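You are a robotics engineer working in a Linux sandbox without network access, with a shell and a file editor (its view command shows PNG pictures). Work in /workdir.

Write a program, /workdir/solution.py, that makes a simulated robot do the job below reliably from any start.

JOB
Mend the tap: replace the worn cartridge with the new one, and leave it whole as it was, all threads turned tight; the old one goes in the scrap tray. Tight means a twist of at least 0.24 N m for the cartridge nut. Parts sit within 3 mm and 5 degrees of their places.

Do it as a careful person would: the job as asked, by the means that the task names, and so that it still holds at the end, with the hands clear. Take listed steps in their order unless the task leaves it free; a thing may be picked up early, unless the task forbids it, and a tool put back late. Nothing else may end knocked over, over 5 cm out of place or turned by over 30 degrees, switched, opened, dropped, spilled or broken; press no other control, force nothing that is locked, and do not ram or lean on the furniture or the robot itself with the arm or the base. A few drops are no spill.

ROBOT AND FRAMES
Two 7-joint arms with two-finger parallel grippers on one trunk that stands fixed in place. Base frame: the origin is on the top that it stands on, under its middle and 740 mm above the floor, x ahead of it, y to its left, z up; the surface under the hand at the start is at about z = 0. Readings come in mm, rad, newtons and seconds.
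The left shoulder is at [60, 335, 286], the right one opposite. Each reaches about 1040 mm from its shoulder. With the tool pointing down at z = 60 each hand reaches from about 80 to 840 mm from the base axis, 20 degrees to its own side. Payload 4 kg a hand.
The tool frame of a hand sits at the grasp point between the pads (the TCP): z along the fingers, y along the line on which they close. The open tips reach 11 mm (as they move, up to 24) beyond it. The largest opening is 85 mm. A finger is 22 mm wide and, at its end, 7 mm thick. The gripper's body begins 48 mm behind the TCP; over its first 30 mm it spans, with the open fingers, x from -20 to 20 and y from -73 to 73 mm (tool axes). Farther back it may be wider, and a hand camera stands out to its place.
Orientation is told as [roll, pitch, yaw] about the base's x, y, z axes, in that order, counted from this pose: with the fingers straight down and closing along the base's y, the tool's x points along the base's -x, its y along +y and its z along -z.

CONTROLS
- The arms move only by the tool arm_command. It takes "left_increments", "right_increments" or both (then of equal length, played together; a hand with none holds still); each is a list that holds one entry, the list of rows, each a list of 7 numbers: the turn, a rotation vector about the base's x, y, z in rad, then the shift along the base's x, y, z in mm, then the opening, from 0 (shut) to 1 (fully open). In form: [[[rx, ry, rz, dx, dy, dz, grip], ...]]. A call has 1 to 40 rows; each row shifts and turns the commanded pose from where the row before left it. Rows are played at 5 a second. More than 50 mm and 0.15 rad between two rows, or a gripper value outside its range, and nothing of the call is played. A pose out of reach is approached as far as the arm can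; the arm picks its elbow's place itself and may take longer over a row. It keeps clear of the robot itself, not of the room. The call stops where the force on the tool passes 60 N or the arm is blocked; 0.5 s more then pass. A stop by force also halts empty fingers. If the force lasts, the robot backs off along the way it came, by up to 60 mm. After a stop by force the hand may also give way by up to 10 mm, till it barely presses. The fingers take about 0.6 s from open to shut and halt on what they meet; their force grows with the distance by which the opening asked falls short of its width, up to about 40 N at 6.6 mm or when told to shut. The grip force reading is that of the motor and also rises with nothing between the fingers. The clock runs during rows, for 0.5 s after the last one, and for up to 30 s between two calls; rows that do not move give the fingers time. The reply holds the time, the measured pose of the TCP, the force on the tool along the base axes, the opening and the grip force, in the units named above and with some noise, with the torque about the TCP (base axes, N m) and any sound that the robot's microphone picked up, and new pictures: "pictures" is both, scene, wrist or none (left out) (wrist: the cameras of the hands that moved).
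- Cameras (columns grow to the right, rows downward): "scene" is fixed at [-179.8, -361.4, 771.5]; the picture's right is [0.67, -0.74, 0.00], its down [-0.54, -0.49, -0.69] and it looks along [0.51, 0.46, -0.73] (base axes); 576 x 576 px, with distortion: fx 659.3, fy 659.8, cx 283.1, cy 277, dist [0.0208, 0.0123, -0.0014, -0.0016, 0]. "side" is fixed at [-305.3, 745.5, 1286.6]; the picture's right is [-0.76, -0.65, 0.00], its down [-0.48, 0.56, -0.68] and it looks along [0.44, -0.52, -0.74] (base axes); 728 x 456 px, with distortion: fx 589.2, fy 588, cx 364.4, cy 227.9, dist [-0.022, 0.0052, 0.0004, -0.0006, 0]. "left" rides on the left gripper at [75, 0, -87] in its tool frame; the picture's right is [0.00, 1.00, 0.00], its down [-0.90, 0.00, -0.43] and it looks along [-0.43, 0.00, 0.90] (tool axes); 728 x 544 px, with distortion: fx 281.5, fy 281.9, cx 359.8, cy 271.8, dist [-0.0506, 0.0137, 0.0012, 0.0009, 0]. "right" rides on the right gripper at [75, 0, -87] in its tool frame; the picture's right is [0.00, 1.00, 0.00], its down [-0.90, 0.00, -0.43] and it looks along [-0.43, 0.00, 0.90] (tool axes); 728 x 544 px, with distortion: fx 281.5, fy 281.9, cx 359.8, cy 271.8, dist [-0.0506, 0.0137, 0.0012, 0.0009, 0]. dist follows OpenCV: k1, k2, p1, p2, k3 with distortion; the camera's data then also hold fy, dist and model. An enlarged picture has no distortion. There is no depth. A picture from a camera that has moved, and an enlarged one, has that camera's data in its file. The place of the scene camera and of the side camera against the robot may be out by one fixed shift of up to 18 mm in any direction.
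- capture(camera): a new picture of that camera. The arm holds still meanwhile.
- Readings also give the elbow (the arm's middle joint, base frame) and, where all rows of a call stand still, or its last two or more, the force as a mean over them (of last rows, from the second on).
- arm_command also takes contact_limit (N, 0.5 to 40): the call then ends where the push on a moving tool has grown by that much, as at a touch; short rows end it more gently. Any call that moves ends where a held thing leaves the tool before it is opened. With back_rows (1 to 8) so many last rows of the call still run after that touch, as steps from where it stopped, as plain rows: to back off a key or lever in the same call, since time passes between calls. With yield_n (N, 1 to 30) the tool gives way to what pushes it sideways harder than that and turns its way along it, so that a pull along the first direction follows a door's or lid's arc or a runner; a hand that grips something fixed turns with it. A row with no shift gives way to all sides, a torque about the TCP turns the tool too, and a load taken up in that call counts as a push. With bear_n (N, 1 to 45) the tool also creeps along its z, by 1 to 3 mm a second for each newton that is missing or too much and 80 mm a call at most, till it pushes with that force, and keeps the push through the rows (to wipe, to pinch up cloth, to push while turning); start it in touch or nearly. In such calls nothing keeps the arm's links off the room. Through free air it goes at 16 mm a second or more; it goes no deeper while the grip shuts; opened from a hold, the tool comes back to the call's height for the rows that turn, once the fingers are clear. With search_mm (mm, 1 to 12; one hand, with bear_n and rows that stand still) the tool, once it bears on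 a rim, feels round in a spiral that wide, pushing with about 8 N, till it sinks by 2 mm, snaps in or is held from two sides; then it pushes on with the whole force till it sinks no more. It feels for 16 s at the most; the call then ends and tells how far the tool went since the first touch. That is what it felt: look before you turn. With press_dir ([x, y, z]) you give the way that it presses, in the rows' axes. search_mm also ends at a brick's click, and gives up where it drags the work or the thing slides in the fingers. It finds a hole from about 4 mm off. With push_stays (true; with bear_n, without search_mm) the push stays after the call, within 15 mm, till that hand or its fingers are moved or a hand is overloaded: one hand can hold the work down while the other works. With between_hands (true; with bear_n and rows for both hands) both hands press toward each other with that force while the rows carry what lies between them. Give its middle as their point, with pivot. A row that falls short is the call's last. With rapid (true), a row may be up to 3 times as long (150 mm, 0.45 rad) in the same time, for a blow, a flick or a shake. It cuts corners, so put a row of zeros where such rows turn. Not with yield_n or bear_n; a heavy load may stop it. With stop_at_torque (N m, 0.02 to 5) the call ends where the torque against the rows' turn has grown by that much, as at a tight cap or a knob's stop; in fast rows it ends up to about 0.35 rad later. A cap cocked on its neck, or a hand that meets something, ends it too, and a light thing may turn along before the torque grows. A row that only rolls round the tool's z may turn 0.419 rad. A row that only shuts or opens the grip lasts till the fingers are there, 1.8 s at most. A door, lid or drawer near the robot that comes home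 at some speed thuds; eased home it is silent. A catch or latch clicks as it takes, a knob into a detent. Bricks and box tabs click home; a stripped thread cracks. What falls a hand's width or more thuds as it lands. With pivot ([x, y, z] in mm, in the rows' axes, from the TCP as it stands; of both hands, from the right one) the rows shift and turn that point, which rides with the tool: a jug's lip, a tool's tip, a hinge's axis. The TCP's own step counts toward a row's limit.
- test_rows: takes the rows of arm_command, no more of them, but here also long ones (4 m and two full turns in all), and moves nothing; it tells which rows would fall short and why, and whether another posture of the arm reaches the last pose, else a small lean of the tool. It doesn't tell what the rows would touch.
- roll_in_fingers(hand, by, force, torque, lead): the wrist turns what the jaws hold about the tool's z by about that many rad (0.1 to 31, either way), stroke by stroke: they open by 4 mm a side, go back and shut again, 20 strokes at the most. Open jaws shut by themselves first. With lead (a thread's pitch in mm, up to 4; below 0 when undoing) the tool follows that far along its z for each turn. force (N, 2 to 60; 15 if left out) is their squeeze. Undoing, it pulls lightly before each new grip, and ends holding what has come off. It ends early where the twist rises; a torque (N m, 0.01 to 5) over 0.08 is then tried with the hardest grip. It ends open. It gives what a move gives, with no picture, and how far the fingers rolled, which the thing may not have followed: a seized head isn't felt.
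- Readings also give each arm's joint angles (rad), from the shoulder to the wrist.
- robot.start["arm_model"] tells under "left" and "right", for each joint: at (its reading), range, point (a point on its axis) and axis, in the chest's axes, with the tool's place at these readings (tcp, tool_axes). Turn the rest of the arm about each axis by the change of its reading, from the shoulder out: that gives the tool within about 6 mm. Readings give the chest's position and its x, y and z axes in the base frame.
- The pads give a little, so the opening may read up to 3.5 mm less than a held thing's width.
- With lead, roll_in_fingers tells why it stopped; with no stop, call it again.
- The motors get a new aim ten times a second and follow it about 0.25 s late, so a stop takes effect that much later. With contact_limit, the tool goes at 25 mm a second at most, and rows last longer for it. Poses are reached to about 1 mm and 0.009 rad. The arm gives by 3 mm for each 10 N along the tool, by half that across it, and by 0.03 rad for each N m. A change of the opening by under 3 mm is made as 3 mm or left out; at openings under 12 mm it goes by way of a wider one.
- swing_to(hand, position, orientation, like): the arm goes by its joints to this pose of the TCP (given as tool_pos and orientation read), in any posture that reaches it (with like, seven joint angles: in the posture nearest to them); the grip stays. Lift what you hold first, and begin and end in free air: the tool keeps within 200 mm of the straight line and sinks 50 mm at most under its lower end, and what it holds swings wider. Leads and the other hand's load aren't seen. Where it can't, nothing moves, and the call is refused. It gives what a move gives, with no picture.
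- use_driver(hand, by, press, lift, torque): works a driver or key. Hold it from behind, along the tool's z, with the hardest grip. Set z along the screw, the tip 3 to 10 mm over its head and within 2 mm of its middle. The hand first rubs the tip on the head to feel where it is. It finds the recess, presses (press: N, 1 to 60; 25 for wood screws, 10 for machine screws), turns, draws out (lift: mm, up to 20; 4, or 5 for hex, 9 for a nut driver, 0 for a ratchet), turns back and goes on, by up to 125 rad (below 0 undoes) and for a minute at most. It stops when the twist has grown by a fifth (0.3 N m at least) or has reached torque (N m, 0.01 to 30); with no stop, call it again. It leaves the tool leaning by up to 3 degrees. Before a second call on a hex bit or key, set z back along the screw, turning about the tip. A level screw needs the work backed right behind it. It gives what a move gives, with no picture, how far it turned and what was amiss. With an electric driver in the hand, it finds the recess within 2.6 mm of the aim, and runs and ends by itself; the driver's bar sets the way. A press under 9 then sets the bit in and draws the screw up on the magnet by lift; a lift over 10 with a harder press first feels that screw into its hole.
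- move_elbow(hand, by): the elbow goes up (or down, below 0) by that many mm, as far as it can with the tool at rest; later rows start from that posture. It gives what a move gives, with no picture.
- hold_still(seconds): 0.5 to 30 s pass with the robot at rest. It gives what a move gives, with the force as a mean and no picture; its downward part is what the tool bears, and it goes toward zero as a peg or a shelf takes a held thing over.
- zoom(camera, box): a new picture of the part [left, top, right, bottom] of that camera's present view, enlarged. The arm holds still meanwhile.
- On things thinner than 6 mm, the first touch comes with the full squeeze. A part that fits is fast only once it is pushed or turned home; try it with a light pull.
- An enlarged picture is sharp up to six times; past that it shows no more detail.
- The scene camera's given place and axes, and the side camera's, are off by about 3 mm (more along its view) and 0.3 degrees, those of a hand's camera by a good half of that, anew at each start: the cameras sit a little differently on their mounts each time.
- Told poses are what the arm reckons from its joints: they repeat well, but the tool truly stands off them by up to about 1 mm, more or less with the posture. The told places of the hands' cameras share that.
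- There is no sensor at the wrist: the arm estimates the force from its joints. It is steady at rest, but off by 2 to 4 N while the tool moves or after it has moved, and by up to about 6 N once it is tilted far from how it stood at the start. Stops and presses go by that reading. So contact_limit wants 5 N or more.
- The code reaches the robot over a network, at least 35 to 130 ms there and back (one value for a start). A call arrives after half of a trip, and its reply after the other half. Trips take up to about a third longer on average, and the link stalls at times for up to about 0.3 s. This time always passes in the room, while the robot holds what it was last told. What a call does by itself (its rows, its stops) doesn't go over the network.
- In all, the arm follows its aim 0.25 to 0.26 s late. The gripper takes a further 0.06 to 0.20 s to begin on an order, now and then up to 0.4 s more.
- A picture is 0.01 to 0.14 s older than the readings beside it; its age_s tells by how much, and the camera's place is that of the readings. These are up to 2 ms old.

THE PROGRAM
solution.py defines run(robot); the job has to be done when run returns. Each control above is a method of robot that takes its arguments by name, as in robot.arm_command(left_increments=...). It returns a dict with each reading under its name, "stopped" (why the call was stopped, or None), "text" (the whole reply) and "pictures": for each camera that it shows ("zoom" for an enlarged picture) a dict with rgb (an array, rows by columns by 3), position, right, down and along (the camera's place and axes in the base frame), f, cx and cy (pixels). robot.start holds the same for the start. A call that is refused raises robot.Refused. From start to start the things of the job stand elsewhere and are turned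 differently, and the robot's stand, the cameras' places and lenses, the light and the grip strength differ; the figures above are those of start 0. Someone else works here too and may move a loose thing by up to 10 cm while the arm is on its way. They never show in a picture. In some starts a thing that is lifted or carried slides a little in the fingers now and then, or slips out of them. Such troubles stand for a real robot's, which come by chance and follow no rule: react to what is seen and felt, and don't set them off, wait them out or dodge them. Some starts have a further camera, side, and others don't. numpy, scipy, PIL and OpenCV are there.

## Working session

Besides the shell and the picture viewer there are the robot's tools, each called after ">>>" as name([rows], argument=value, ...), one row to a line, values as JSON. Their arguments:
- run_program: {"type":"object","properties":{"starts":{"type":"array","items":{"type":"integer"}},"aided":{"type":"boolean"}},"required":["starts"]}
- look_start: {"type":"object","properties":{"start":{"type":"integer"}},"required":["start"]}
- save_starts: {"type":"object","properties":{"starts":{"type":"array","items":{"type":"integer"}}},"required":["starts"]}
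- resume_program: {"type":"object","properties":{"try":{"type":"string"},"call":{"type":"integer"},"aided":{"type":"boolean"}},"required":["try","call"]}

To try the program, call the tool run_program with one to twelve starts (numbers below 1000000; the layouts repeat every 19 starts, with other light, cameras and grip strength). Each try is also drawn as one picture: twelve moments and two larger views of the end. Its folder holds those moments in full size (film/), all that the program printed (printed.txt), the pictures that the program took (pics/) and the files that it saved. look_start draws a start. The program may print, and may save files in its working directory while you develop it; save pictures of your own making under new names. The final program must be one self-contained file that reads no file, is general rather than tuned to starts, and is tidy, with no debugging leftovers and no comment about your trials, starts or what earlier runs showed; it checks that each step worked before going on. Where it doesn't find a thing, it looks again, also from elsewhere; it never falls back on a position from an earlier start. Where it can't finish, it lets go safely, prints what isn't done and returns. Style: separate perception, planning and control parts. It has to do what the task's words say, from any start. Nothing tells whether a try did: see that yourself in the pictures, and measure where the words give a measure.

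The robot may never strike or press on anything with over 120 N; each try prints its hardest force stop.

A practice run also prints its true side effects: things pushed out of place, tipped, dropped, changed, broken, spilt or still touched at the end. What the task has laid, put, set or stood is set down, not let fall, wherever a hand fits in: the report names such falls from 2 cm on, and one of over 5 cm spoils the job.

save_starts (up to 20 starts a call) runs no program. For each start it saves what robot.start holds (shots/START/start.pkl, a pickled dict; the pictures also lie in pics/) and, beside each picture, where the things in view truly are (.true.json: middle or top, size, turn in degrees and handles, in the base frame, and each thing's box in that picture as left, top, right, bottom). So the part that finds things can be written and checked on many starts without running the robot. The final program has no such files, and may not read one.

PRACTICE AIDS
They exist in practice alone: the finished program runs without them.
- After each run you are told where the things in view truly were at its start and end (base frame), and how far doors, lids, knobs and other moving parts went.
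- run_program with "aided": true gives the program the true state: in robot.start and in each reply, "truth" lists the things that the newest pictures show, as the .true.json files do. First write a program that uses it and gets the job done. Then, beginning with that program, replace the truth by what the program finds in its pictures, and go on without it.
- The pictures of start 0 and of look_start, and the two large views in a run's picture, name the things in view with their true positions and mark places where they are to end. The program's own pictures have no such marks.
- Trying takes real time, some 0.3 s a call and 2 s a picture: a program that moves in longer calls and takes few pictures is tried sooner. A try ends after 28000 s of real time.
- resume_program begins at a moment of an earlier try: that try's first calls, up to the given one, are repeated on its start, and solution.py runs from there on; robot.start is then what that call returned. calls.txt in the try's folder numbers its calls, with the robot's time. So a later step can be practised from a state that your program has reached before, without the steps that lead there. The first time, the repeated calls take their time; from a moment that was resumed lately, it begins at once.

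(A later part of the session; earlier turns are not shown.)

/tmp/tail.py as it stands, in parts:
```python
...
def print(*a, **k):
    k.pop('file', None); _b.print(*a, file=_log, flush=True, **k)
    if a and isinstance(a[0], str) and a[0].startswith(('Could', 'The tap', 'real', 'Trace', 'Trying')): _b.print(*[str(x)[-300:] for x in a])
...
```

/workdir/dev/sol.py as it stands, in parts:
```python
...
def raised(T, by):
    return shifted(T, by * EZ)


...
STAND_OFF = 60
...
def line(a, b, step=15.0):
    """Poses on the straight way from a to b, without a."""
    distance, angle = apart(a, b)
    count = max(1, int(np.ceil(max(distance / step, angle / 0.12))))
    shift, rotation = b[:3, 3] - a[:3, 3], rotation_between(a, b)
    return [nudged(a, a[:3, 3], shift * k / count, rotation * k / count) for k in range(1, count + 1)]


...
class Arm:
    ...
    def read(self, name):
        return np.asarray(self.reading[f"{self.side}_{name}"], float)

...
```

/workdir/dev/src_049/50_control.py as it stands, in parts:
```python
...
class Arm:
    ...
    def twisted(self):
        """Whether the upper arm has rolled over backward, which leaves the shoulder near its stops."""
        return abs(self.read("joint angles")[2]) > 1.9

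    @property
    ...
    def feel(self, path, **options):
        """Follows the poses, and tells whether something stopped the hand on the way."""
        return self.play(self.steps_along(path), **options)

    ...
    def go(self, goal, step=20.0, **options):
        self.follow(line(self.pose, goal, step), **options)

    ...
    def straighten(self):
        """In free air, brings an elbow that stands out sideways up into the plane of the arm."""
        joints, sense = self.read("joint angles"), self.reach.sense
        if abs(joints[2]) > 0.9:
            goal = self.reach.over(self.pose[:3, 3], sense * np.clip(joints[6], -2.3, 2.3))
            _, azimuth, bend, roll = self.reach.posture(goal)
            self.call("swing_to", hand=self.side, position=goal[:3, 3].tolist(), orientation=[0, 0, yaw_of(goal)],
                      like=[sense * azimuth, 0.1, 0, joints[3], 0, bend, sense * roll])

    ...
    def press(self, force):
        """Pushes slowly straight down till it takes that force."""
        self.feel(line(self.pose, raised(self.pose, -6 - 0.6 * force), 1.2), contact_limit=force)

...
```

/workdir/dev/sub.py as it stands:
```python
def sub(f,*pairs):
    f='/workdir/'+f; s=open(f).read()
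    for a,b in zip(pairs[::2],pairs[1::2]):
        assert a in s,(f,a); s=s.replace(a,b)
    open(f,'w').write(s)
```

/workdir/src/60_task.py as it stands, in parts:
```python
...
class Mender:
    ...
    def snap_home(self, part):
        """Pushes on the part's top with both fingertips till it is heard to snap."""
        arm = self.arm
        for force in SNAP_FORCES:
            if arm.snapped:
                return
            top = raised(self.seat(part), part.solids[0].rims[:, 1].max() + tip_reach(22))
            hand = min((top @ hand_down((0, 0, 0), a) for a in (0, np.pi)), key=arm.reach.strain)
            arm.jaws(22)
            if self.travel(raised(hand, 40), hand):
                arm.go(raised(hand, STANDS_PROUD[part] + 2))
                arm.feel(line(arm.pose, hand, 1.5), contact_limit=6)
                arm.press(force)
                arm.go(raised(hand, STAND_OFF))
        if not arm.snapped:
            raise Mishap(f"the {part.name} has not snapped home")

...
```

```bash
cd /workdir && f=$(ls -d runs/050_start90*); ls $f | head; grep -n " r " $f/log.txt | head -30 | cut -c1-260
```

```text
calls.txt
film
film.png
log.txt
pics
printed.txt
solution.py
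3:    t12 r arm_ {} (303.38 -344.74 434.11|y-0.0 t0.0) w85.0 F[-0.9  0.  -0.6] q[ 1.43 -0.44  0.87  1.62  0.34  1.8   2.62]  
4:    t14 r arm_ {} (354.41 -183.56 350.31|y69.4 t0.0) w85.0 F[ 1.2 -1.5 -0.6] q[ 2.51 -0.72  1.17  1.7   0.66  1.73  3.03]  
5:    t15 r arm_ {} (353.91 -184.46 330.21|y69.5 t0.0) w85.0 F[ 1.4 -0.4  1.3] q[ 2.52 -0.76  1.17  1.76  0.7   1.71  2.98]  
6:    t17 r arm_ {} (353.28 -183.43 329.05|y95.8 t0.2) w85.0 F[ 1.3 -0.3  0.8] q[ 2.77 -1.08  0.88  1.76  0.87  2.05  3.06]  ['right hand out of reach, approached as far as the arm can: row 4 (row 4: joint 6, 7 at its end (1 is at the shoulder); short by 2.0 m
8:    t17 r arm_ {} (353.28 -183.43 329.35|y95.7 t0.2) w85.0 F[ 1.2 -0.2  0.8] q[ 2.77 -1.08  0.88  1.76  0.87  2.05  3.06]  
9:    t18 r arm_ {} (353.28 -183.43 329.35|y95.7 t0.2) w85.0 F[ 1.2 -0.3  0.8] q[ 2.77 -1.08  0.88  1.76  0.87  2.05  3.06]  
10:    t19 r arm_ {} (351.58 -182.63 332.55|y95.7 t0.3) w85.0 F[ 0.5 -0.1  1. ] q[ 2.77 -1.07  0.88  1.76  0.87  2.05  3.06]  ['right hand out of reach, approached as far as the arm can: row 1 (row 1: joint 6, 7 at its end (1 is at the shoulder); short by 18.0
11:    t20 r arm_ {} (351.67 -182.63 336.25|y95.7 t0.7) w85.0 F[ 0.2 -0.8 -1. ] q[ 2.77 -1.06  0.87  1.75  0.87  2.05  3.06]  ['right hand out of reach, approached as far as the arm can: row 1 (row 1: joint 6, 7 at its end (1 is at the shoulder); short by 6.0 
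13:    t21 r arm_ {} (351.67 -182.63 336.05|y95.7 t0.6) w85.0 F[ 0.2 -0.8 -0.9] q[ 2.77 -1.06  0.87  1.75  0.87  2.05  3.06]  
14:    t22 r arm_ {} (350.87 -182.53 337.05|y95.7 t0.7) w85.0 F[-0.2  0.  -0.2] q[ 2.77 -1.06  0.87  1.75  0.87  2.05  3.06]  
15:    t22 r arm_ {} (349.27 -181.93 341.75|y95.1 t0.7) w85.0 F[ 2.2  2.1 -1.5] q[ 2.77 -1.05  0.87  1.74  0.86  2.06  3.05]  ['right hand out of reach, approached as far as the arm can: row 1 (row 1: joint 6, 7 at its end (1 is at the shoulder); short by 8.0 
16:    t23 r arm_ {} (349.17 -181.93 343.35|y95.1 t0.6) w85.0 F[1.6 0.1 0. ] q[ 2.77 -1.05  0.87  1.74  0.86  2.06  3.05]  ['right hand out of reach, approached as far as the arm can: row 1 (row 1: joint 6, 7 at its end (1 is at the shoulder); short by 7.0 mm 
18:    t24 r arm_ {} (349.17 -181.93 343.25|y95.1 t0.7) w85.0 F[1.6 0.  0. ] q[ 2.77 -1.05  0.87  1.74  0.86  2.06  3.05]  
19:    t25 r arm_ {} (349.17 -182.03 344.05|y95.1 t0.6) w85.0 F[ 1.4  0.6 -0.6] q[ 2.77 -1.04  0.87  1.73  0.86  2.06  3.06]  
20:    t26 r arm_ {} (347.47 -180.53 349.25|y95.1 t0.7) w85.0 F[ 1.4  0.4 -0.5] q[ 2.78 -1.03  0.86  1.72  0.85  2.06  3.06]  
21:    t27 r arm_ {} (356.44 -185.40 350.95|y69.3 t0.3) w85.0 F[-0.2 -0.2 -0.4] q[ 2.62 -0.87  1.04  1.7   0.77  1.88  2.85]  
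22:    t28 r arm_ {} (354.15 -183.91 329.55|y69.4 t0.2) w85.0 F[0.2 0.8 0.7] q[ 2.61 -0.9   1.05  1.76  0.78  1.83  2.82]  
23:    t30 r arm_ {} (354.24 -183.52 329.90|y95.4 t0.2) w85.0 F[-0.6  0.5  0. ] q[ 2.78 -1.08  0.89  1.75  0.87  2.05  3.06]  ['right hand out of reach, approached as far as the arm can: row 4 (row 4: joint 6, 7 at its end (1 is at the shoulder); short by 1.0 
25:    t31 r arm_ {} (354.04 -183.32 330.10|y95.3 t0.2) w85.0 F[-0.6  0.5  0.1] q[ 2.78 -1.08  0.89  1.75  0.87  2.05  3.06]  
26:    t32 r arm_ {} (354.04 -183.42 331.10|y95.3 t0.2) w85.0 F[ 0.1  0.8 -1.9] q[ 2.78 -1.07  0.89  1.75  0.87  2.05  3.06]  
27:    t32 r arm_ {} (352.94 -183.52 334.30|y95.3 t0.0) w85.0 F[0.3 0.7 0.6] q[ 2.77 -1.07  0.89  1.74  0.87  2.06  3.06]  ['right hand out of reach, approached as far as the arm can: row 1 (row 1: joint 6, 7 at its end (1 is at the shoulder); short by 16.0 mm
28:    t33 r arm_ {} (352.04 -182.62 337.30|y94.8 t0.4) w85.0 F[ 0.3  0.7 -0.8] q[ 2.77 -1.06  0.88  1.74  0.86  2.05  3.06]  ['right hand out of reach, approached as far as the arm can: row 1 (row 1: joint 6, 7 at its end (1 is at the shoulder); short by 5.0 
30:    t34 r arm_ {} (351.94 -182.62 337.20|y94.8 t0.4) w85.0 F[ 0.3  0.7 -0.8] q[ 2.77 -1.06  0.88  1.74  0.86  2.05  3.06]  
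31:    t35 r arm_ {} (351.94 -182.52 338.20|y94.8 t0.4) w85.0 F[1.3 1.2 0.3] q[ 2.77 -1.06  0.88  1.74  0.86  2.05  3.06]  
32:    t36 r arm_ {} (350.94 -182.62 340.90|y94.8 t0.4) w85.0 F[ 1.2  0.8 -0.3] q[ 2.77 -1.06  0.87  1.73  0.86  2.06  3.06]  ['right hand out of reach, approached as far as the arm can: row 1 (row 1: joint 6, 7 at its end (1 is at the shoulder); short by 10.0
33:    t36 r arm_ {} (349.83 -181.82 343.30|y94.8 t0.5) w85.0 F[ 1.6 -0.4  0. ] q[ 2.77 -1.05  0.87  1.73  0.86  2.06  3.05]  ['right hand out of reach, approached as far as the arm can: row 1 (row 1: joint 6, 7 at its end (1 is at the shoulder); short by 7.0 
35:    t37 r arm_ {} (350.03 -181.82 343.80|y94.8 t0.5) w85.0 F[1.7 0.2 0.2] q[ 2.77 -1.05  0.87  1.73  0.86  2.06  3.06]  
36:    t38 r arm_ {} (350.13 -181.82 343.70|y94.8 t0.5) w85.0 F[1.7 0.2 0.1] q[ 2.77 -1.05  0.87  1.73  0.86  2.06  3.06]  
37:    t39 r arm_ {} (348.23 -180.82 349.40|y94.3 t0.5) w85.0 F[ 1.5  0.7 -0.5] q[ 2.77 -1.03  0.87  1.72  0.85  2.06  3.05]  
38:    t40 r arm_ {} (356.76 -185.23 351.40|y69.7 t0.0) w85.0 F[0.8 0.5 2.6] q[ 2.63 -0.9   1.02  1.7   0.78  1.9   2.83]  
```

```bash
cd /workdir && python3 - <<'E'
import glob,re,numpy as np
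np.set_printoptions(precision=2,suppress=True,linewidth=200)
for d in sorted(glob.glob('runs/0[345]*')):
    try: L=open(d+'/log.txt').read().split('\n')
    except: continue
    if not any(l.startswith('== step 0') for l in L) and '050' not in d: continue
    side=next((l.split("'")[1][0] for l in L if l.startswith('  survey')),'r')
    Q=[];sw=mv=0
    for l in L:
        m=re.match(r'\s+t(\d+) ([lr]) (\w+) .*t([\d.]+)\) w.* q\[([^\]]*)\]',l)
        if m and m[2]==side:
            q=np.array(m[5].split(),float)
            sw+=m[3]=='swin'; mv+=m[3]=='move'
            if float(m[4])<3: Q.append(q)
    Q=np.array(Q)
    if len(Q)==0: continue
    n=int(d.split('start')[1].split('_')[0])
    print(d[5:],n%19,side,'q1',Q[:,0].min(),Q[:,0].max(),'q2',Q[:,1].min(),'|q3|',abs(Q[:,2]).max(),'|q5|',abs(Q[:,4]).max(),'q6',Q[:,5].max(),'|q7|',abs(Q[:,6]).max(),'swings',sw,'elbow',mv,'aim',sum('from its aim' in l for l in L),'oor',sum('out of reach' in l for l in L))
E
```

```text
030_start15 15 l q1 -0.74 1.7 q2 0.07 |q3| 1.37 |q5| 0.77 q6 1.5 |q7| 2.73 swings 1 elbow 4 aim 0 oor 4
030_start19 0 l q1 0.06 1.41 q2 0.14 |q3| 0.63 |q5| 0.52 q6 1.67 |q7| 2.49 swings 0 elbow 0 aim 0 oor 0
030_start24 5 l q1 -0.14 1.23 q2 0.13 |q3| 0.85 |q5| 0.48 q6 1.6 |q7| 2.48 swings 0 elbow 0 aim 0 oor 0
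030_start26 7 l q1 -0.39 1.65 q2 -0.17 |q3| 1.06 |q5| 0.87 q6 1.67 |q7| 2.54 swings 0 elbow 1 aim 0 oor 1
030_start27 8 r q1 0.47 1.61 q2 0.09 |q3| 0.67 |q5| 0.39 q6 1.63 |q7| 2.4 swings 0 elbow 0 aim 0 oor 0
030_start28 9 l q1 0.58 1.66 q2 0.38 |q3| 0.85 |q5| 0.48 q6 1.71 |q7| 2.45 swings 0 elbow 0 aim 0 oor 0
031_start38 0 l q1 0.08 1.42 q2 0.11 |q3| 0.71 |q5| 0.56 q6 1.71 |q7| 2.53 swings 0 elbow 0 aim 0 oor 0
031_start39 1 r q1 0.2 1.63 q2 0.32 |q3| 0.87 |q5| 0.64 q6 1.61 |q7| 2.48 swings 0 elbow 1 aim 0 oor 1
031_start40 2 r q1 0.22 1.46 q2 0.17 |q3| 0.81 |q5| 0.56 q6 1.6 |q7| 2.43 swings 0 elbow 1 aim 0 oor 1
031_start41 3 r q1 -1.12 0.99 q2 0.04 |q3| 1.1 |q5| 0.76 q6 1.61 |q7| 2.44 swings 0 elbow 12 aim 2 oor 12
031_start42 4 r q1 -0.19 2.04 q2 -0.52 |q3| 1.26 |q5| 0.62 q6 1.57 |q7| 2.38 swings 1 elbow 1 aim 0 oor 1
031_start44 6 l q1 -0.39 2.22 q2 -0.57 |q3| 1.29 |q5| 0.61 q6 1.68 |q7| 2.4 swings 1 elbow 0 aim 0 oor 0
031_start48 10 r q1 0.51 1.85 q2 0.48 |q3| 0.8 |q5| 0.58 q6 1.84 |q7| 2.39 swings 0 elbow 2 aim 0 oor 2
032_start39 1 r q1 0.2 1.43 q2 0.32 |q3| 0.85 |q5| 0.59 q6 1.6 |q7| 2.48 swings 0 elbow 1 aim 0 oor 1
032_start41 3 r q1 -0.84 1.03 q2 0.04 |q3| 0.83 |q5| 0.47 q6 1.61 |q7| 2.44 swings 0 elbow 0 aim 0 oor 0
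032_start45 7 l q1 -0.16 2.09 q2 -0.57 |q3| 1.19 |q5| 0.71 q6 1.7 |q7| 2.43 swings 1 elbow 0 aim 0 oor 0
032_start46 8 r q1 0.48 1.71 q2 0.09 |q3| 0.81 |q5| 0.63 q6 1.62 |q7| 2.46 swings 0 elbow 0 aim 0 oor 0
032_start50 12 r q1 0.55 1.6 q2 -0.06 |q3| 0.83 |q5| 0.48 q6 1.92 |q7| 2.48 swings 0 elbow 1 aim 0 oor 1
032_start51 13 l q1 -0.33 1.32 q2 0.01 |q3| 0.65 |q5| 0.68 q6 1.64 |q7| 2.62 swings 0 elbow 0 aim 0 oor 0
032_start52 14 r q1 -0.55 1.34 q2 -0.03 |q3| 1.4 |q5| 0.73 q6 1.75 |q7| 2.69 swings 0 elbow 3 aim 0 oor 3
035_start50 12 r q1 0.53 1.56 q2 0.41 |q3| 1.09 |q5| 0.81 q6 1.99 |q7| 2.41 swings 0 elbow 2 aim 0 oor 2
035_start53 15 l q1 -0.27 1.58 q2 0.06 |q3| 1.09 |q5| 0.75 q6 1.6 |q7| 2.87 swings 0 elbow 1 aim 0 oor 1
035_start54 16 l q1 -0.12 1.36 q2 0.07 |q3| 1.35 |q5| 0.78 q6 1.67 |q7| 2.56 swings 0 elbow 1 aim 0 oor 1
035_start55 17 l q1 0.02 1.53 q2 0.4 |q3| 0.97 |q5| 0.7 q6 1.81 |q7| 2.33 swings 0 elbow 2 aim 0 oor 2
035_start56 18 r q1 -0.63 0.67 q2 0.04 |q3| 1.0 |q5| 0.52 q6 1.56 |q7| 2.41 swings 0 elbow 0 aim 0 oor 0
035_start57 0 l q1 -0.01 1.44 q2 0.09 |q3| 0.9 |q5| 0.6 q6 1.64 |q7| 2.53 swings 0 elbow 1 aim 0 oor 1
035_start58 1 r q1 0.16 1.58 q2 0.29 |q3| 0.98 |q5| 0.69 q6 1.61 |q7| 2.37 swings 0 elbow 1 aim 0 oor 1
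036_start59 2 r q1 0.13 1.52 q2 0.18 |q3| 0.94 |q5| 0.7 q6 1.7 |q7| 2.48 swings 0 elbow 4 aim 0 oor 4
036_start60 3 r q1 -0.61 1.08 q2 0.04 |q3| 0.85 |q5| 0.4 q6 1.49 |q7| 2.5 swings 0 elbow 0 aim 0 oor 0
036_start61 4 r q1 -0.45 2.05 q2 -0.18 |q3| 1.5 |q5| 0.9 q6 1.63 |q7| 2.55 swings 0 elbow 6 aim 0 oor 6
036_start62 5 l q1 -0.21 1.66 q2 0.04 |q3| 0.89 |q5| 0.58 q6 1.71 |q7| 2.6 swings 0 elbow 3 aim 0 oor 3
036_start63 6 l q1 -0.55 1.75 q2 -0.15 |q3| 1.11 |q5| 0.59 q6 1.72 |q7| 2.6 swings 0 elbow 1 aim 0 oor 1
036_start64 7 l q1 -0.58 1.95 q2 -0.23 |q3| 1.91 |q5| 0.77 q6 1.73 |q7| 2.62 swings 0 elbow 2 aim 0 oor 2
036_start65 8 l q1 -0.91 1.71 q2 0.02 |q3| 1.57 |q5| 0.73 q6 1.61 |q7| 2.49 swings 1 elbow 8 aim 0 oor 9
038_start66 9 l q1 0.22 1.44 q2 0.42 |q3| 0.68 |q5| 0.39 q6 1.76 |q7| 2.47 swings 0 elbow 0 aim 0 oor 0
038_start67 10 l q1 -1.32 1.17 q2 -0.07 |q3| 1.6 |q5| 0.89 q6 1.69 |q7| 2.87 swings 0 elbow 5 aim 0 oor 5
038_start68 11 l q1 -0.69 1.63 q2 0.07 |q3| 0.95 |q5| 0.68 q6 1.67 |q7| 2.56 swings 0 elbow 3 aim 0 oor 3
038_start69 12 r q1 -0.23 1.6 q2 0.21 |q3| 1.05 |q5| 0.58 q6 2.01 |q7| 2.42 swings 0 elbow 1 aim 0 oor 1
038_start70 13 l q1 -0.73 1.25 q2 0.06 |q3| 0.96 |q5| 0.56 q6 1.52 |q7| 2.66 swings 1 elbow 0 aim 0 oor 0
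038_start71 14 r q1 -3.06 1.85 q2 -1.12 |q3| 3.08 |q5| 1.04 q6 1.81 |q7| 2.74 swings 1 elbow 34 aim 0 oor 43
038_start72 15 l q1 -0.52 1.54 q2 -0.04 |q3| 0.79 |q5| 0.72 q6 1.7 |q7| 2.67 swings 0 elbow 0 aim 0 oor 0
044_start73 16 l q1 -0.12 1.64 q2 0.1 |q3| 0.83 |q5| 0.58 q6 1.6 |q7| 2.52 swings 0 elbow 4 aim 0 oor 4
044_start74 17 l q1 0.18 1.46 q2 0.43 |q3| 0.74 |q5| 0.54 q6 1.66 |q7| 2.56 swings 0 elbow 0 aim 0 oor 0
044_start75 18 r q1 -0.59 0.7 q2 0.04 |q3| 0.97 |q5| 0.42 q6 1.59 |q7| 2.46 swings 1 elbow 0 aim 0 oor 0
044_start76 0 l q1 -0.23 1.48 q2 0.23 |q3| 1.19 |q5| 0.61 q6 1.54 |q7| 2.5 swings 0 elbow 4 aim 0 oor 4
044_start77 1 r q1 0.14 1.49 q2 0.32 |q3| 0.83 |q5| 0.61 q6 1.74 |q7| 2.48 swings 0 elbow 1 aim 0 oor 1
044_start78 2 r q1 -0.36 2.07 q2 -0.37 |q3| 1.42 |q5| 0.89 q6 1.75 |q7| 2.66 swings 0 elbow 16 aim 0 oor 16
044_start79 3 r q1 -0.62 0.76 q2 0.04 |q3| 1.03 |q5| 0.54 q6 1.54 |q7| 2.44 swings 0 elbow 1 aim 0 oor 1
049_start80 4 r q1 -0.66 1.88 q2 -0.51 |q3| 1.11 |q5| 0.74 q6 1.7 |q7| 2.44 swings 1 elbow 2 aim 0 oor 2
049_start81 5 l q1 -0.05 1.41 q2 0.01 |q3| 0.76 |q5| 0.59 q6 1.56 |q7| 2.62 swings 0 elbow 0 aim 0 oor 0
049_start82 6 l q1 -1.22 2.68 q2 -0.69 |q3| 1.16 |q5| 0.79 q6 1.73 |q7| 2.5 swings 1 elbow 2 aim 0 oor 2
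049_start83 7 l q1 -0.77 1.12 q2 -0.01 |q3| 1.49 |q5| 0.92 q6 1.6 |q7| 2.64 swings 0 elbow 3 aim 0 oor 3
049_start84 8 r q1 0.15 1.78 q2 0.11 |q3| 0.98 |q5| 0.66 q6 1.57 |q7| 2.46 swings 0 elbow 3 aim 0 oor 3
049_start85 9 l q1 0.11 1.55 q2 0.4 |q3| 0.7 |q5| 0.42 q6 1.61 |q7| 2.47 swings 0 elbow 0 aim 0 oor 0
049_start86 10 r q1 0.4 1.77 q2 0.35 |q3| 0.81 |q5| 0.6 q6 1.84 |q7| 2.39 swings 0 elbow 4 aim 0 oor 4
050_start87 11 l q1 -0.41 1.67 q2 0.03 |q3| 0.93 |q5| 0.76 q6 1.64 |q7| 2.6 swings 0 elbow 2 aim 0 oor 2
050_start88 12 r q1 0.31 1.55 q2 0.4 |q3| 1.02 |q5| 0.8 q6 2.0 |q7| 2.4 swings 0 elbow 1 aim 0 oor 1
050_start89 13 l q1 -1.07 1.28 q2 -0.01 |q3| 0.79 |q5| 0.56 q6 1.6 |q7| 2.64 swings 0 elbow 0 aim 0 oor 0
050_start90 14 r q1 1.43 2.78 q2 -1.08 |q3| 1.17 |q5| 0.88 q6 2.06 |q7| 3.06 swings 0 elbow 0 aim 10 oor 16
050_start91 15 l q1 -0.69 1.55 q2 -0.03 |q3| 0.79 |q5| 0.72 q6 1.7 |q7| 2.65 swings 0 elbow 0 aim 0 oor 0
050_start92 16 l q1 -0.13 1.56 q2 0.22 |q3| 0.99 |q5| 0.58 q6 1.52 |q7| 2.64 swings 0 elbow 2 aim 0 oor 2
050_start93 17 l q1 0.09 1.65 q2 0.33 |q3| 1.19 |q5| 0.62 q6 1.78 |q7| 2.44 swings 0 elbow 3 aim 0 oor 3
```

```bash
cd /workdir && python3 - <<'E'
import glob,re,numpy as np
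for d in sorted(glob.glob('runs/0[345]*')):
    try: L=open(d+'/log.txt').read().split('\n')
    except: continue
    if 'start90' in d or 'start71' in d: continue
    side=next((l.split("'")[1][0] for l in L if l.startswith('  survey')),None)
    if not side: continue
    hit=[]
    for i,l in enumerate(L):
        m=re.match(r'\s+t(\d+) ([lr]) (\w+) .*t([\d.]+)\) w.* q\[([^\]]*)\]',l)
        if m and m[2]==side:
            q=np.array(m[5].split(),float)
            if q[1]<-0.35 or m[3]=='swin': hit.append(i)
    if hit:
        print(d,len(hit))
        for i in hit[:2]+hit[-2:]: print('   ',re.sub(r'F\[.*?\]','',re.sub(r'\{.*?\}','',L[i]))[:130])
E
grep -n "def perches" -A14 src/40_plan.py
```

```text
runs/030_start15 1
        t12 l swin  (460.12 291.12 350.68|y41.9 t0.0) w85.0  q[ 0.08  0.22 -0.02  1.47  0.01  1.46  2.31]  
        t12 l swin  (460.12 291.12 350.68|y41.9 t0.0) w85.0  q[ 0.08  0.22 -0.02  1.47  0.01  1.46  2.31]  
runs/031_start42 2
        t9 r arm_  (371.57 -271.54 350.25|y-0.0 t0.1) w85.0  q[ 2.04 -0.52  1.26  1.74  0.49  1.57  2.32]  
        t15 r swin  (371.24 -271.76 350.65|y-38.1 t0.1) w85.0  q[0.36 0.01 0.18 1.71 0.   1.42 2.29]  
        t9 r arm_  (371.57 -271.54 350.25|y-0.0 t0.1) w85.0  q[ 2.04 -0.52  1.26  1.74  0.49  1.57  2.32]  
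        t15 r swin  (371.24 -271.76 350.65|y-38.1 t0.1) w85.0  q[0.36 0.01 0.18 1.71 0.   1.42 2.29]  
runs/031_start44 2
        t9 l arm_  (388.36 248.36 372.24|y0.1 t0.2) w85.0  q[ 2.22 -0.57  1.29  1.62  0.55  1.68  2.22]  
        t15 l swin  (388.67 248.42 372.44|y39.2 t0.0) w85.0  q[ 0.23  0.06 -0.02  1.59  0.    1.49  2.21]  
        t9 l arm_  (388.36 248.36 372.24|y0.1 t0.2) w85.0  q[ 2.22 -0.57  1.29  1.62  0.55  1.68  2.22]  
        t15 l swin  (388.67 248.42 372.44|y39.2 t0.0) w85.0  q[ 0.23  0.06 -0.02  1.59  0.    1.49  2.21]  
runs/032_start45 2
        t9 l arm_  (370.10 272.05 376.40|y0.0 t0.0) w85.0  q[ 2.09 -0.57  1.19  1.66  0.53  1.7   2.25]  
        t15 l swin  (370.76 270.97 376.80|y40.8 t0.0) w85.0  q[ 0.34 -0.    0.16  1.64  0.    1.5   2.25]  
        t9 l arm_  (370.10 272.05 376.40|y0.0 t0.0) w85.0  q[ 2.09 -0.57  1.19  1.66  0.53  1.7   2.25]  
        t15 l swin  (370.76 270.97 376.80|y40.8 t0.0) w85.0  q[ 0.34 -0.    0.16  1.64  0.    1.5   2.25]  
runs/036_start65 1
        t13 l swin  (385.24 253.65 389.11|y34.4 t0.1) w85.0  q[ 0.2   0.05 -0.03  1.54  0.    1.55  2.31]  
        t13 l swin  (385.24 253.65 389.11|y34.4 t0.1) w85.0  q[ 0.2   0.05 -0.03  1.54  0.    1.55  2.31]  
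runs/038_start70 1
        t12 l swin  (478.24 253.93 349.69|y37.4 t0.2) w85.0  q[ 0.16  0.27 -0.02  1.4   0.    1.47  2.31]  
        t12 l swin  (478.24 253.93 349.69|y37.4 t0.2) w85.0  q[ 0.16  0.27 -0.02  1.4   0.    1.47  2.31]  
runs/044_start75 1
        t9 r swin  (446.74 -494.67 377.86|y25.6 t0.1) w85.0  q[-0.31  0.25  0.13  1.34 -0.04  1.55 -2.25]  
        t9 r swin  (446.74 -494.67 377.86|y25.6 t0.1) w85.0  q[-0.31  0.25  0.13  1.34 -0.04  1.55 -2.25]  
runs/044_start78 1
        t392 r arm_  (151.81 -205.30 195.12|y-124.1 t0.4) w85.0  q[ 1.99 -0.37  0.74  2.47  0.3   0.98 -0.48]  
        t392 r arm_  (151.81 -205.30 195.12|y-124.1 t0.4) w85.0  q[ 1.99 -0.37  0.74  2.47  0.3   0.98 -0.48]  
runs/049_start80 2
        t10 r arm_  (350.30 -298.29 388.81|y-0.1 t0.0) w85.0  q[ 1.88 -0.51  1.11  1.68  0.46  1.7   2.38]  
        t15 r swin  (349.84 -298.37 389.51|y-42.3 t0.0) w85.0  q[ 0.05 -0.05 -0.05  1.65 -0.    1.55  2.3 ]  
        t10 r arm_  (350.30 -298.29 388.81|y-0.1 t0.0) w85.0  q[ 1.88 -0.51  1.11  1.68  0.46  1.7   2.38]  
        t15 r swin  (349.84 -298.37 389.51|y-42.3 t0.0) w85.0  q[ 0.05 -0.05 -0.05  1.65 -0.    1.55  2.3 ]  
runs/049_start82 2
        t10 l arm_  (376.97 263.57 356.97|y0.1 t0.0) w85.0  q[ 2.22 -0.69  1.16  1.7   0.63  1.73  2.09]  
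        t16 l swin  (377.85 263.77 356.87|y48.6 t0.2) w85.0  q[ 0.38  0.03  0.18  1.67 -0.01  1.45  2.1 ]  
        t10 l arm_  (376.97 263.57 356.97|y0.1 t0.0) w85.0  q[ 2.22 -0.69  1.16  1.7   0.63  1.73  2.09]  
        t16 l swin  (377.85 263.77 356.87|y48.6 t0.2) w85.0  q[ 0.38  0.03  0.18  1.67 -0.01  1.45  2.1 ]  
436:    def perches(self):
437-        """High poses in which the upper arm stands upright, the farthest from the other arm first."""
438-        return sorted(self.high_poses([310], [0]),
439-                      key=lambda T: abs(self.reach.polar(T)[1]) - self.reach.elbow_room(T) / 100)
440-
441-    def restings(self, start, busy, gain):
442-        """Where an idle hand at start can swing to be farther from the busy points by `gain`, the farthest first."""
443-        radius, azimuth, z, yaw = self.reach.polar(start)[:4]
444-        elbow_room = min(40, self.reach.elbow_room(start))
445-
446-        def distance(T):
447-            arm = spaced(self.reach.shoulder, T[:3, 3], 40)
448-            return min(norm(arm[-3:, None, :2] - busy[:, :2]).min(), 450)
449-
450-        options = []
```

```bash
cd /workdir && python3 - <<'E'
import sys; sys.path.insert(0,'dev')
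from sub import sub
sub('src/50_control.py',
'''        """Whether the upper arm has rolled over backward, which leaves the shoulder near its stops."""
        return abs(self.read("joint angles")[2]) > 1.9
''','''        """Whether the upper arm has rolled over or leans far back, which leaves the joints near their stops."""
        _, lean, roll = self.read("joint angles")[:3]
        return abs(roll) > 1.9 or lean < -0.6
''',
'''        if abs(joints[2]) > 0.9:''','''        if abs(joints[2]) > 0.5:''')
sub('src/60_task.py',
'''                arm.press(force)
                arm.go(raised(hand, STAND_OFF))
''','''                arm.press(force)
                arm.feel(line(arm.pose, raised(hand, 20)))
                arm.go(raised(hand, STAND_OFF))
''')
E
./build.sh
```

```text
(no output)
```

>>> run_program(starts=[90,71,94,95,96,97,98])

```text
start 90: the program ran to its end; ended at 511 s after 317 calls; force stops 0; side effects: none; picture: runs/051_start90/film.png
truly, at the start (base frame, mm): new cartridge middle [465.0, -266.0, 34.0], turned 57.0 degrees; dome cover middle [354.0, -184.0, 134.0], turned -45.0 degrees; tap lever middle [331.0, -206.0, 160.0], turned -45.0 degrees; scrap top [241.0, -477.0, 4.0], turned -41.0 degrees; leaflet middle [413.0, 130.0, 133.0], turned -49.0 degrees; scrap tray middle [241.0, -477.0, 15.0], turned -41.0 degrees
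truly, at the end (base frame, mm): new cartridge middle [353.0, -184.0, 121.0], turned -42.0 degrees; dome cover middle [354.0, -184.0, 134.0], turned -44.0 degrees; tap lever middle [332.0, -206.0, 160.0], turned -44.0 degrees; worn cartridge middle [261.0, -497.0, 38.0], turned -174.0 degrees; scrap top [241.0, -477.0, 4.0], turned -41.0 degrees; leaflet middle [413.0, 130.0, 133.0], turned -49.0 degrees; scrap tray middle [241.0, -477.0, 15.0], turned -41.0 degrees
The tap is mended.
real 656s cpu 33s calls 232 mem 451 MB

start 71: the program ran to its end; ended at 699 s after 430 calls; force stops 0; side effects: none; picture: runs/051_start71/film.png
truly, at the start (base frame, mm): new cartridge middle [465.0, -266.0, 34.0], turned 57.0 degrees; dome cover middle [354.0, -184.0, 134.0], turned -45.0 degrees; tap lever middle [331.0, -206.0, 160.0], turned -45.0 degrees; scrap top [241.0, -477.0, 4.0], turned -41.0 degrees; leaflet middle [413.0, 130.0, 133.0], turned -49.0 degrees; scrap tray middle [241.0, -477.0, 15.0], turned -41.0 degrees
truly, at the end (base frame, mm): new cartridge middle [354.0, -184.0, 121.0], turned -43.0 degrees; dome cover middle [354.0, -184.0, 134.0], turned 156.0 degrees; tap lever middle [331.0, -206.0, 160.0], turned -46.0 degrees; worn cartridge middle [262.0, -494.0, 38.0], turned -40.0 degrees; scrap top [241.0, -477.0, 4.0], turned -41.0 degrees; leaflet middle [413.0, 130.0, 133.0], turned -49.0 degrees; scrap tray middle [241.0, -477.0, 15.0], turned -41.0 degrees
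Trying again: the dome cover is not where it was.
Trying again: the hand ended 184 mm and 0.07 rad from its aim.
Trying again: the dome cover has slipped out of the fingers.
The tap is mended.
real 922s cpu 45s calls 294 mem 475 MB

start 94: the program ran to its end; ended at 507 s after 321 calls; force stops 0; side effects: none; picture: runs/051_start94/film.png
truly, at the start (base frame, mm): new cartridge middle [327.0, -347.0, 34.0], turned 169.0 degrees; dome cover middle [354.0, -184.0, 134.0], turned -45.0 degrees; tap lever middle [331.0, -206.0, 160.0], turned -45.0 degrees; scrap top [238.0, -447.0, 4.0], turned -6.0 degrees; leaflet middle [382.0, 136.0, 133.0], turned -35.0 degrees; scrap tray middle [238.0, -447.0, 15.0], turned -6.0 degrees
truly, at the end (base frame, mm): new cartridge middle [354.0, -184.0, 121.0], turned -43.0 degrees; dome cover middle [354.0, -184.0, 134.0], turned -45.0 degrees; tap lever middle [331.0, -206.0, 160.0], turned -46.0 degrees; worn cartridge middle [238.0, -447.0, 38.0], turned -95.0 degrees; scrap top [238.0, -447.0, 4.0], turned -6.0 degrees; leaflet middle [382.0, 136.0, 133.0], turned -35.0 degrees; scrap tray middle [238.0, -447.0, 15.0], turned -6.0 degrees
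The tap is mended.
real 683s cpu 34s calls 236 mem 448 MB

start 95: the program ran to its end; ended at 474 s after 322 calls; force stops 0; side effects: none; picture: runs/051_start95/film.png
truly, at the start (base frame, mm): new cartridge middle [424.0, -115.0, 34.0], turned 140.0 degrees; dome cover middle [320.0, 20.0, 134.0], turned -90.0 degrees; tap lever middle [289.0, 20.0, 160.0], turned -90.0 degrees; scrap top [146.0, -55.0, 4.0], turned -48.0 degrees
truly, at the end (base frame, mm): new cartridge middle [320.0, 20.0, 121.0], turned -90.0 degrees; dome cover middle [320.0, 20.0, 134.0], turned -90.0 degrees; tap lever middle [289.0, 20.0, 160.0], turned -90.0 degrees; worn cartridge middle [147.0, -55.0, 38.0], turned -95.0 degrees; scrap top [146.0, -55.0, 4.0], turned -48.0 degrees; scrap tray middle [146.0, -55.0, 15.0], turned -48.0 degrees; leaflet middle [658.0, 216.0, 133.0], turned -86.0 degrees
The tap is mended.
real 665s cpu 33s calls 236 mem 458 MB

start 96: the program ran to its end; ended at 541 s after 340 calls; force stops 0; side effects: none; picture: runs/051_start96/film.png
truly, at the start (base frame, mm): new cartridge middle [299.0, -90.0, 34.0], turned -72.0 degrees; dome cover middle [320.0, 120.0, 134.0], turned -90.0 degrees; tap lever middle [289.0, 120.0, 160.0], turned -90.0 degrees; scrap top [179.0, 18.0, 4.0], turned -92.0 degrees; leaflet middle [585.0, 349.0, 133.0], turned -90.0 degrees; scrap tray middle [179.0, 18.0, 15.0], turned -92.0 degrees
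truly, at the end (base frame, mm): new cartridge middle [320.0, 120.0, 121.0], turned -91.0 degrees; dome cover middle [320.0, 120.0, 134.0], turned -92.0 degrees; tap lever middle [289.0, 121.0, 160.0], turned -91.0 degrees; worn cartridge middle [179.0, 17.0, 38.0], turned -90.0 degrees; scrap top [179.0, 18.0, 4.0], turned -92.0 degrees; scrap tray middle [179.0, 18.0, 15.0], turned -92.0 degrees; leaflet middle [585.0, 349.0, 133.0], turned -90.0 degrees
Trying again: the lever has slipped out of the fingers.
The tap is mended.
real 761s cpu 40s calls 243 mem 450 MB

start 97: the program ran to its end; ended at 506 s after 328 calls; force stops 0; side effects: none; picture: runs/051_start97/film.png
truly, at the start (base frame, mm): new cartridge middle [555.0, -47.0, 34.0], turned 108.0 degrees; dome cover middle [320.0, 120.0, 134.0], turned -90.0 degrees; tap lever middle [289.0, 120.0, 160.0], turned -90.0 degrees; scrap top [188.0, -75.0, 4.0], turned -111.0 degrees; scrap tray middle [188.0, -75.0, 15.0], turned -111.0 degrees
truly, at the end (base frame, mm): new cartridge middle [320.0, 120.0, 121.0], turned -87.0 degrees; dome cover middle [320.0, 120.0, 134.0], turned -93.0 degrees; tap lever middle [289.0, 122.0, 160.0], turned -94.0 degrees; worn cartridge middle [188.0, -73.0, 38.0], turned -109.0 degrees; scrap top [188.0, -75.0, 4.0], turned -111.0 degrees; scrap tray middle [188.0, -75.0, 15.0], turned -111.0 degrees; leaflet middle [650.0, 306.0, 133.0], turned -85.0 degrees
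The tap is mended.
real 673s cpu 31s calls 239 mem 438 MB

start 98: the program ran to its end; ended at 538 s after 330 calls; force stops 0; side effects: none; picture: runs/051_start98/film.png
truly, at the start (base frame, mm): new cartridge middle [441.0, -275.0, 34.0], turned 19.0 degrees; dome cover middle [354.0, -184.0, 134.0], turned -45.0 degrees; tap lever middle [331.0, -206.0, 160.0], turned -45.0 degrees; scrap top [264.0, -486.0, 4.0], turned -63.0 degrees; leaflet middle [390.0, 123.0, 133.0], turned -31.0 degrees
truly, at the end (base frame, mm): new cartridge middle [354.0, -184.0, 121.0], turned -45.0 degrees; dome cover middle [354.0, -184.0, 134.0], turned -45.0 degrees; tap lever middle [332.0, -206.0, 160.0], turned -45.0 degrees; worn cartridge middle [264.0, -486.0, 38.0], turned -61.0 degrees; scrap top [264.0, -486.0, 4.0], turned -63.0 degrees; leaflet middle [390.0, 123.0, 133.0], turned -31.0 degrees; scrap tray middle [264.0, -486.0, 15.0], turned -63.0 degrees
Trying again: the lever has slipped out of the fingers.
The tap is mended.
real 754s cpu 45s calls 238 mem 450 MB
```

```bash
cd /workdir; ls runs/051_start97 | grep -v '^f[0-9]' ; cat runs/051_start97/printed.txt | head; grep -n "survey\|calibrate" runs/051_start97/log.txt; awk '/== step 7/,0' runs/051_start97/log.txt | cut -c1-220
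```

```text
calls.txt
film
film.png
log.txt
map.png
pics
printed.txt
solution.py
state0.pkl
state1.pkl
state2.pkl
state3.pkl
state4.pkl
state5.pkl
state6.pkl
state7.pkl
state8.pkl
The tap is mended.
real 673s cpu 31s calls 239 mem 438 MB
16:  calibrate 9 [-1.91 -0.92  2.99] [-0.12 -0.02  0.02] [320.09 119.17] 0.07
24:  survey ('right', '(320.09 119.17 0.00|y-0.3 t0.0)', {'SPOUT': '(320.09 119.17 0.00|y-34.3 t0.0)', 'BLOCK': '(389.01 -111.24 0.00|y179.8 t0.0)', 'LEAFLET': '(556.09 293.93 -0.00|y-85.0 t0.0)', 'TRAY': '(186.74 -76.13 -0.00|y68.0 t0.0)', 'NEW': '(554.93 -48.24 0.00|y-161.8 t0.0)'}) [99.3s]
== step 7 done (push on the dome cover) call 304 t=470
  grasp ('LEVER', ('w45 p0 c0.0', '(440.84 -320.48 26.79|y-173.9 t0.0)')) [0.1s]
    t475 r arm_ {} (440.88 -321.46 86.44|y-174.0 t0.0) w60.0 F[0.6 2.8 0.6] q[ 0.22  0.51  0.28  2.04 -0.24  0.62  0.32]  
    t476 r arm_ {} (440.78 -321.26 86.84|y-174.0 t0.2) w60.0 F[0.8 2.7 0.5] q[ 0.22  0.51  0.28  2.04 -0.24  0.62  0.32]  
  #39 standing LEVER (440.84 -320.65 0.00|y-1.4 t0.0) s=0.63  [0.3s]
    t478 r arm_ {} (440.17 -319.95 59.20|y-173.8 t0.1) w60.0 F[-0.3 -0.5  0.1] q[ 0.2   0.57  0.25  2.07 -0.26  0.54  0.34]  
    t480 r arm_ {'contact_limit': 9} (441.27 -320.95 26.20|y-173.8 t0.0) w60.0 F[ 0.   1.8 -0.4] q[ 0.17  0.65  0.2   2.08 -0.29  0.44  0.37]  
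    t480 r arm_ {} (441.07 -320.25 27.40|y-173.8 t0.0) w60.0 F[-0.3  1.3 -0.6] q[ 0.17  0.65  0.21  2.08 -0.29  0.44  0.36]  
    t481 r arm_ {} (439.87 -321.06 26.60|y-174.0 t0.3) w60.0 F[-0.2  2.2  0. ] q[ 0.15  0.64  0.19  2.09 -0.3   0.43  0.38]  
    t483 r arm_ {} (440.37 -321.16 26.90|y-174.0 t0.3) w44.4 F[-0.9  1.6 -0.2] q[ 0.16  0.64  0.2   2.09 -0.3   0.43  0.38]  
    t486 r arm_ {} (440.36 -321.26 87.20|y-174.1 t0.4) w44.4 F[ 0.3 -0.4 -1.5] q[ 0.23  0.51  0.29  2.05 -0.25  0.62  0.34]  
  #40 held LEVER (440.86 -320.81 60.63|y-1.8 t0.6) s=0.72 moved [ 0.12 -0.06 -0.53] [-0.   -0.77  0.35] [0.2s]
    t491 r arm_ {} (319.09 118.73 230.11|y-172.4 t0.7) w44.4 F[-0.3  0.5 -0.9] q[ 1.15  0.55  0.17  1.38 -0.09  1.22 -0.85]  
  #41 held LEVER (318.98 118.83 203.54|y1.2 t0.0) s=0.58 moved [-0.29 -0.    0.41] [-0.   -0.09 -1.44] [0.2s]
    t494 r arm_ {'contact_limit': 12} (319.21 118.80 189.61|y-174.0 t1.2) w44.4 F[0.  0.5 0. ] q[ 1.17  0.58  0.19  1.45 -0.1   1.1  -0.86]  
  #42 held LEVER (320.72 118.66 162.98|y-0.3 t0.8) s=0.60 moved [ 0.23 -0.   -0.21] [-0.01  0.69 -0.05] [0.2s]
    t495 r arm_ {} (319.62 118.94 190.03|y-174.0 t0.4) w44.4 F[ 0.3  1.6 -0.9] q[ 1.15  0.59  0.18  1.44 -0.12  1.12 -0.84]  
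    t498 r arm_ {'contact_limit': 6} (319.52 118.94 172.43|y-174.0 t0.4) w44.4 F[ 0.4 -0.3  0.3] q[ 1.15  0.61  0.18  1.47 -0.12  1.07 -0.84] stopped in row 11 (right hand): the force on the tool changed by as much as wa
  lower_to 1.86 (319.98 119.15 145.86|y-0.2 t0.0) [4.4s]
    t501 r arm_ {'contact_limit': 22} (319.82 118.84 170.83|y-173.9 t0.3) w44.0 F[-0.1  0.1  0.2] q[ 1.15  0.61  0.18  1.47 -0.12  1.07 -0.84] stopped in row 13 (right hand): the force on the tool changed by as much as w
    t502 r arm_ {} (319.82 118.74 170.73|y-173.9 t0.3) w60.4 F[-0.3  0.1 -0.1] q[ 1.15  0.61  0.18  1.47 -0.12  1.07 -0.84]  
    t503 r arm_ {} (319.81 118.03 231.13|y-174.4 t0.6) w60.4 F[ 0.  -0.9 -1.8] q[ 1.15  0.55  0.18  1.37 -0.1   1.22 -0.86]  
    t504 r arm_ {} (319.71 118.03 230.73|y-174.3 t0.4) w60.4 F[ 0.  -0.8 -1.8] q[ 1.15  0.55  0.18  1.37 -0.1   1.22 -0.86]  
  #43 standing LEVER (320.14 119.01 144.00|y-3.6 t0.0) s=0.67  [0.3s]
== step 8 done (push on the lever) call 327 t=504
The tap is mended.
    t506 r arm_ {} (319.30 118.19 300.54|y-174.3 t0.5) w60.4 F[-0.4 -0.7 -2.6] q[ 1.15  0.5   0.18  1.21 -0.09  1.42 -0.87]  
real 673s cpu 31s calls 239 mem 438 MB
```

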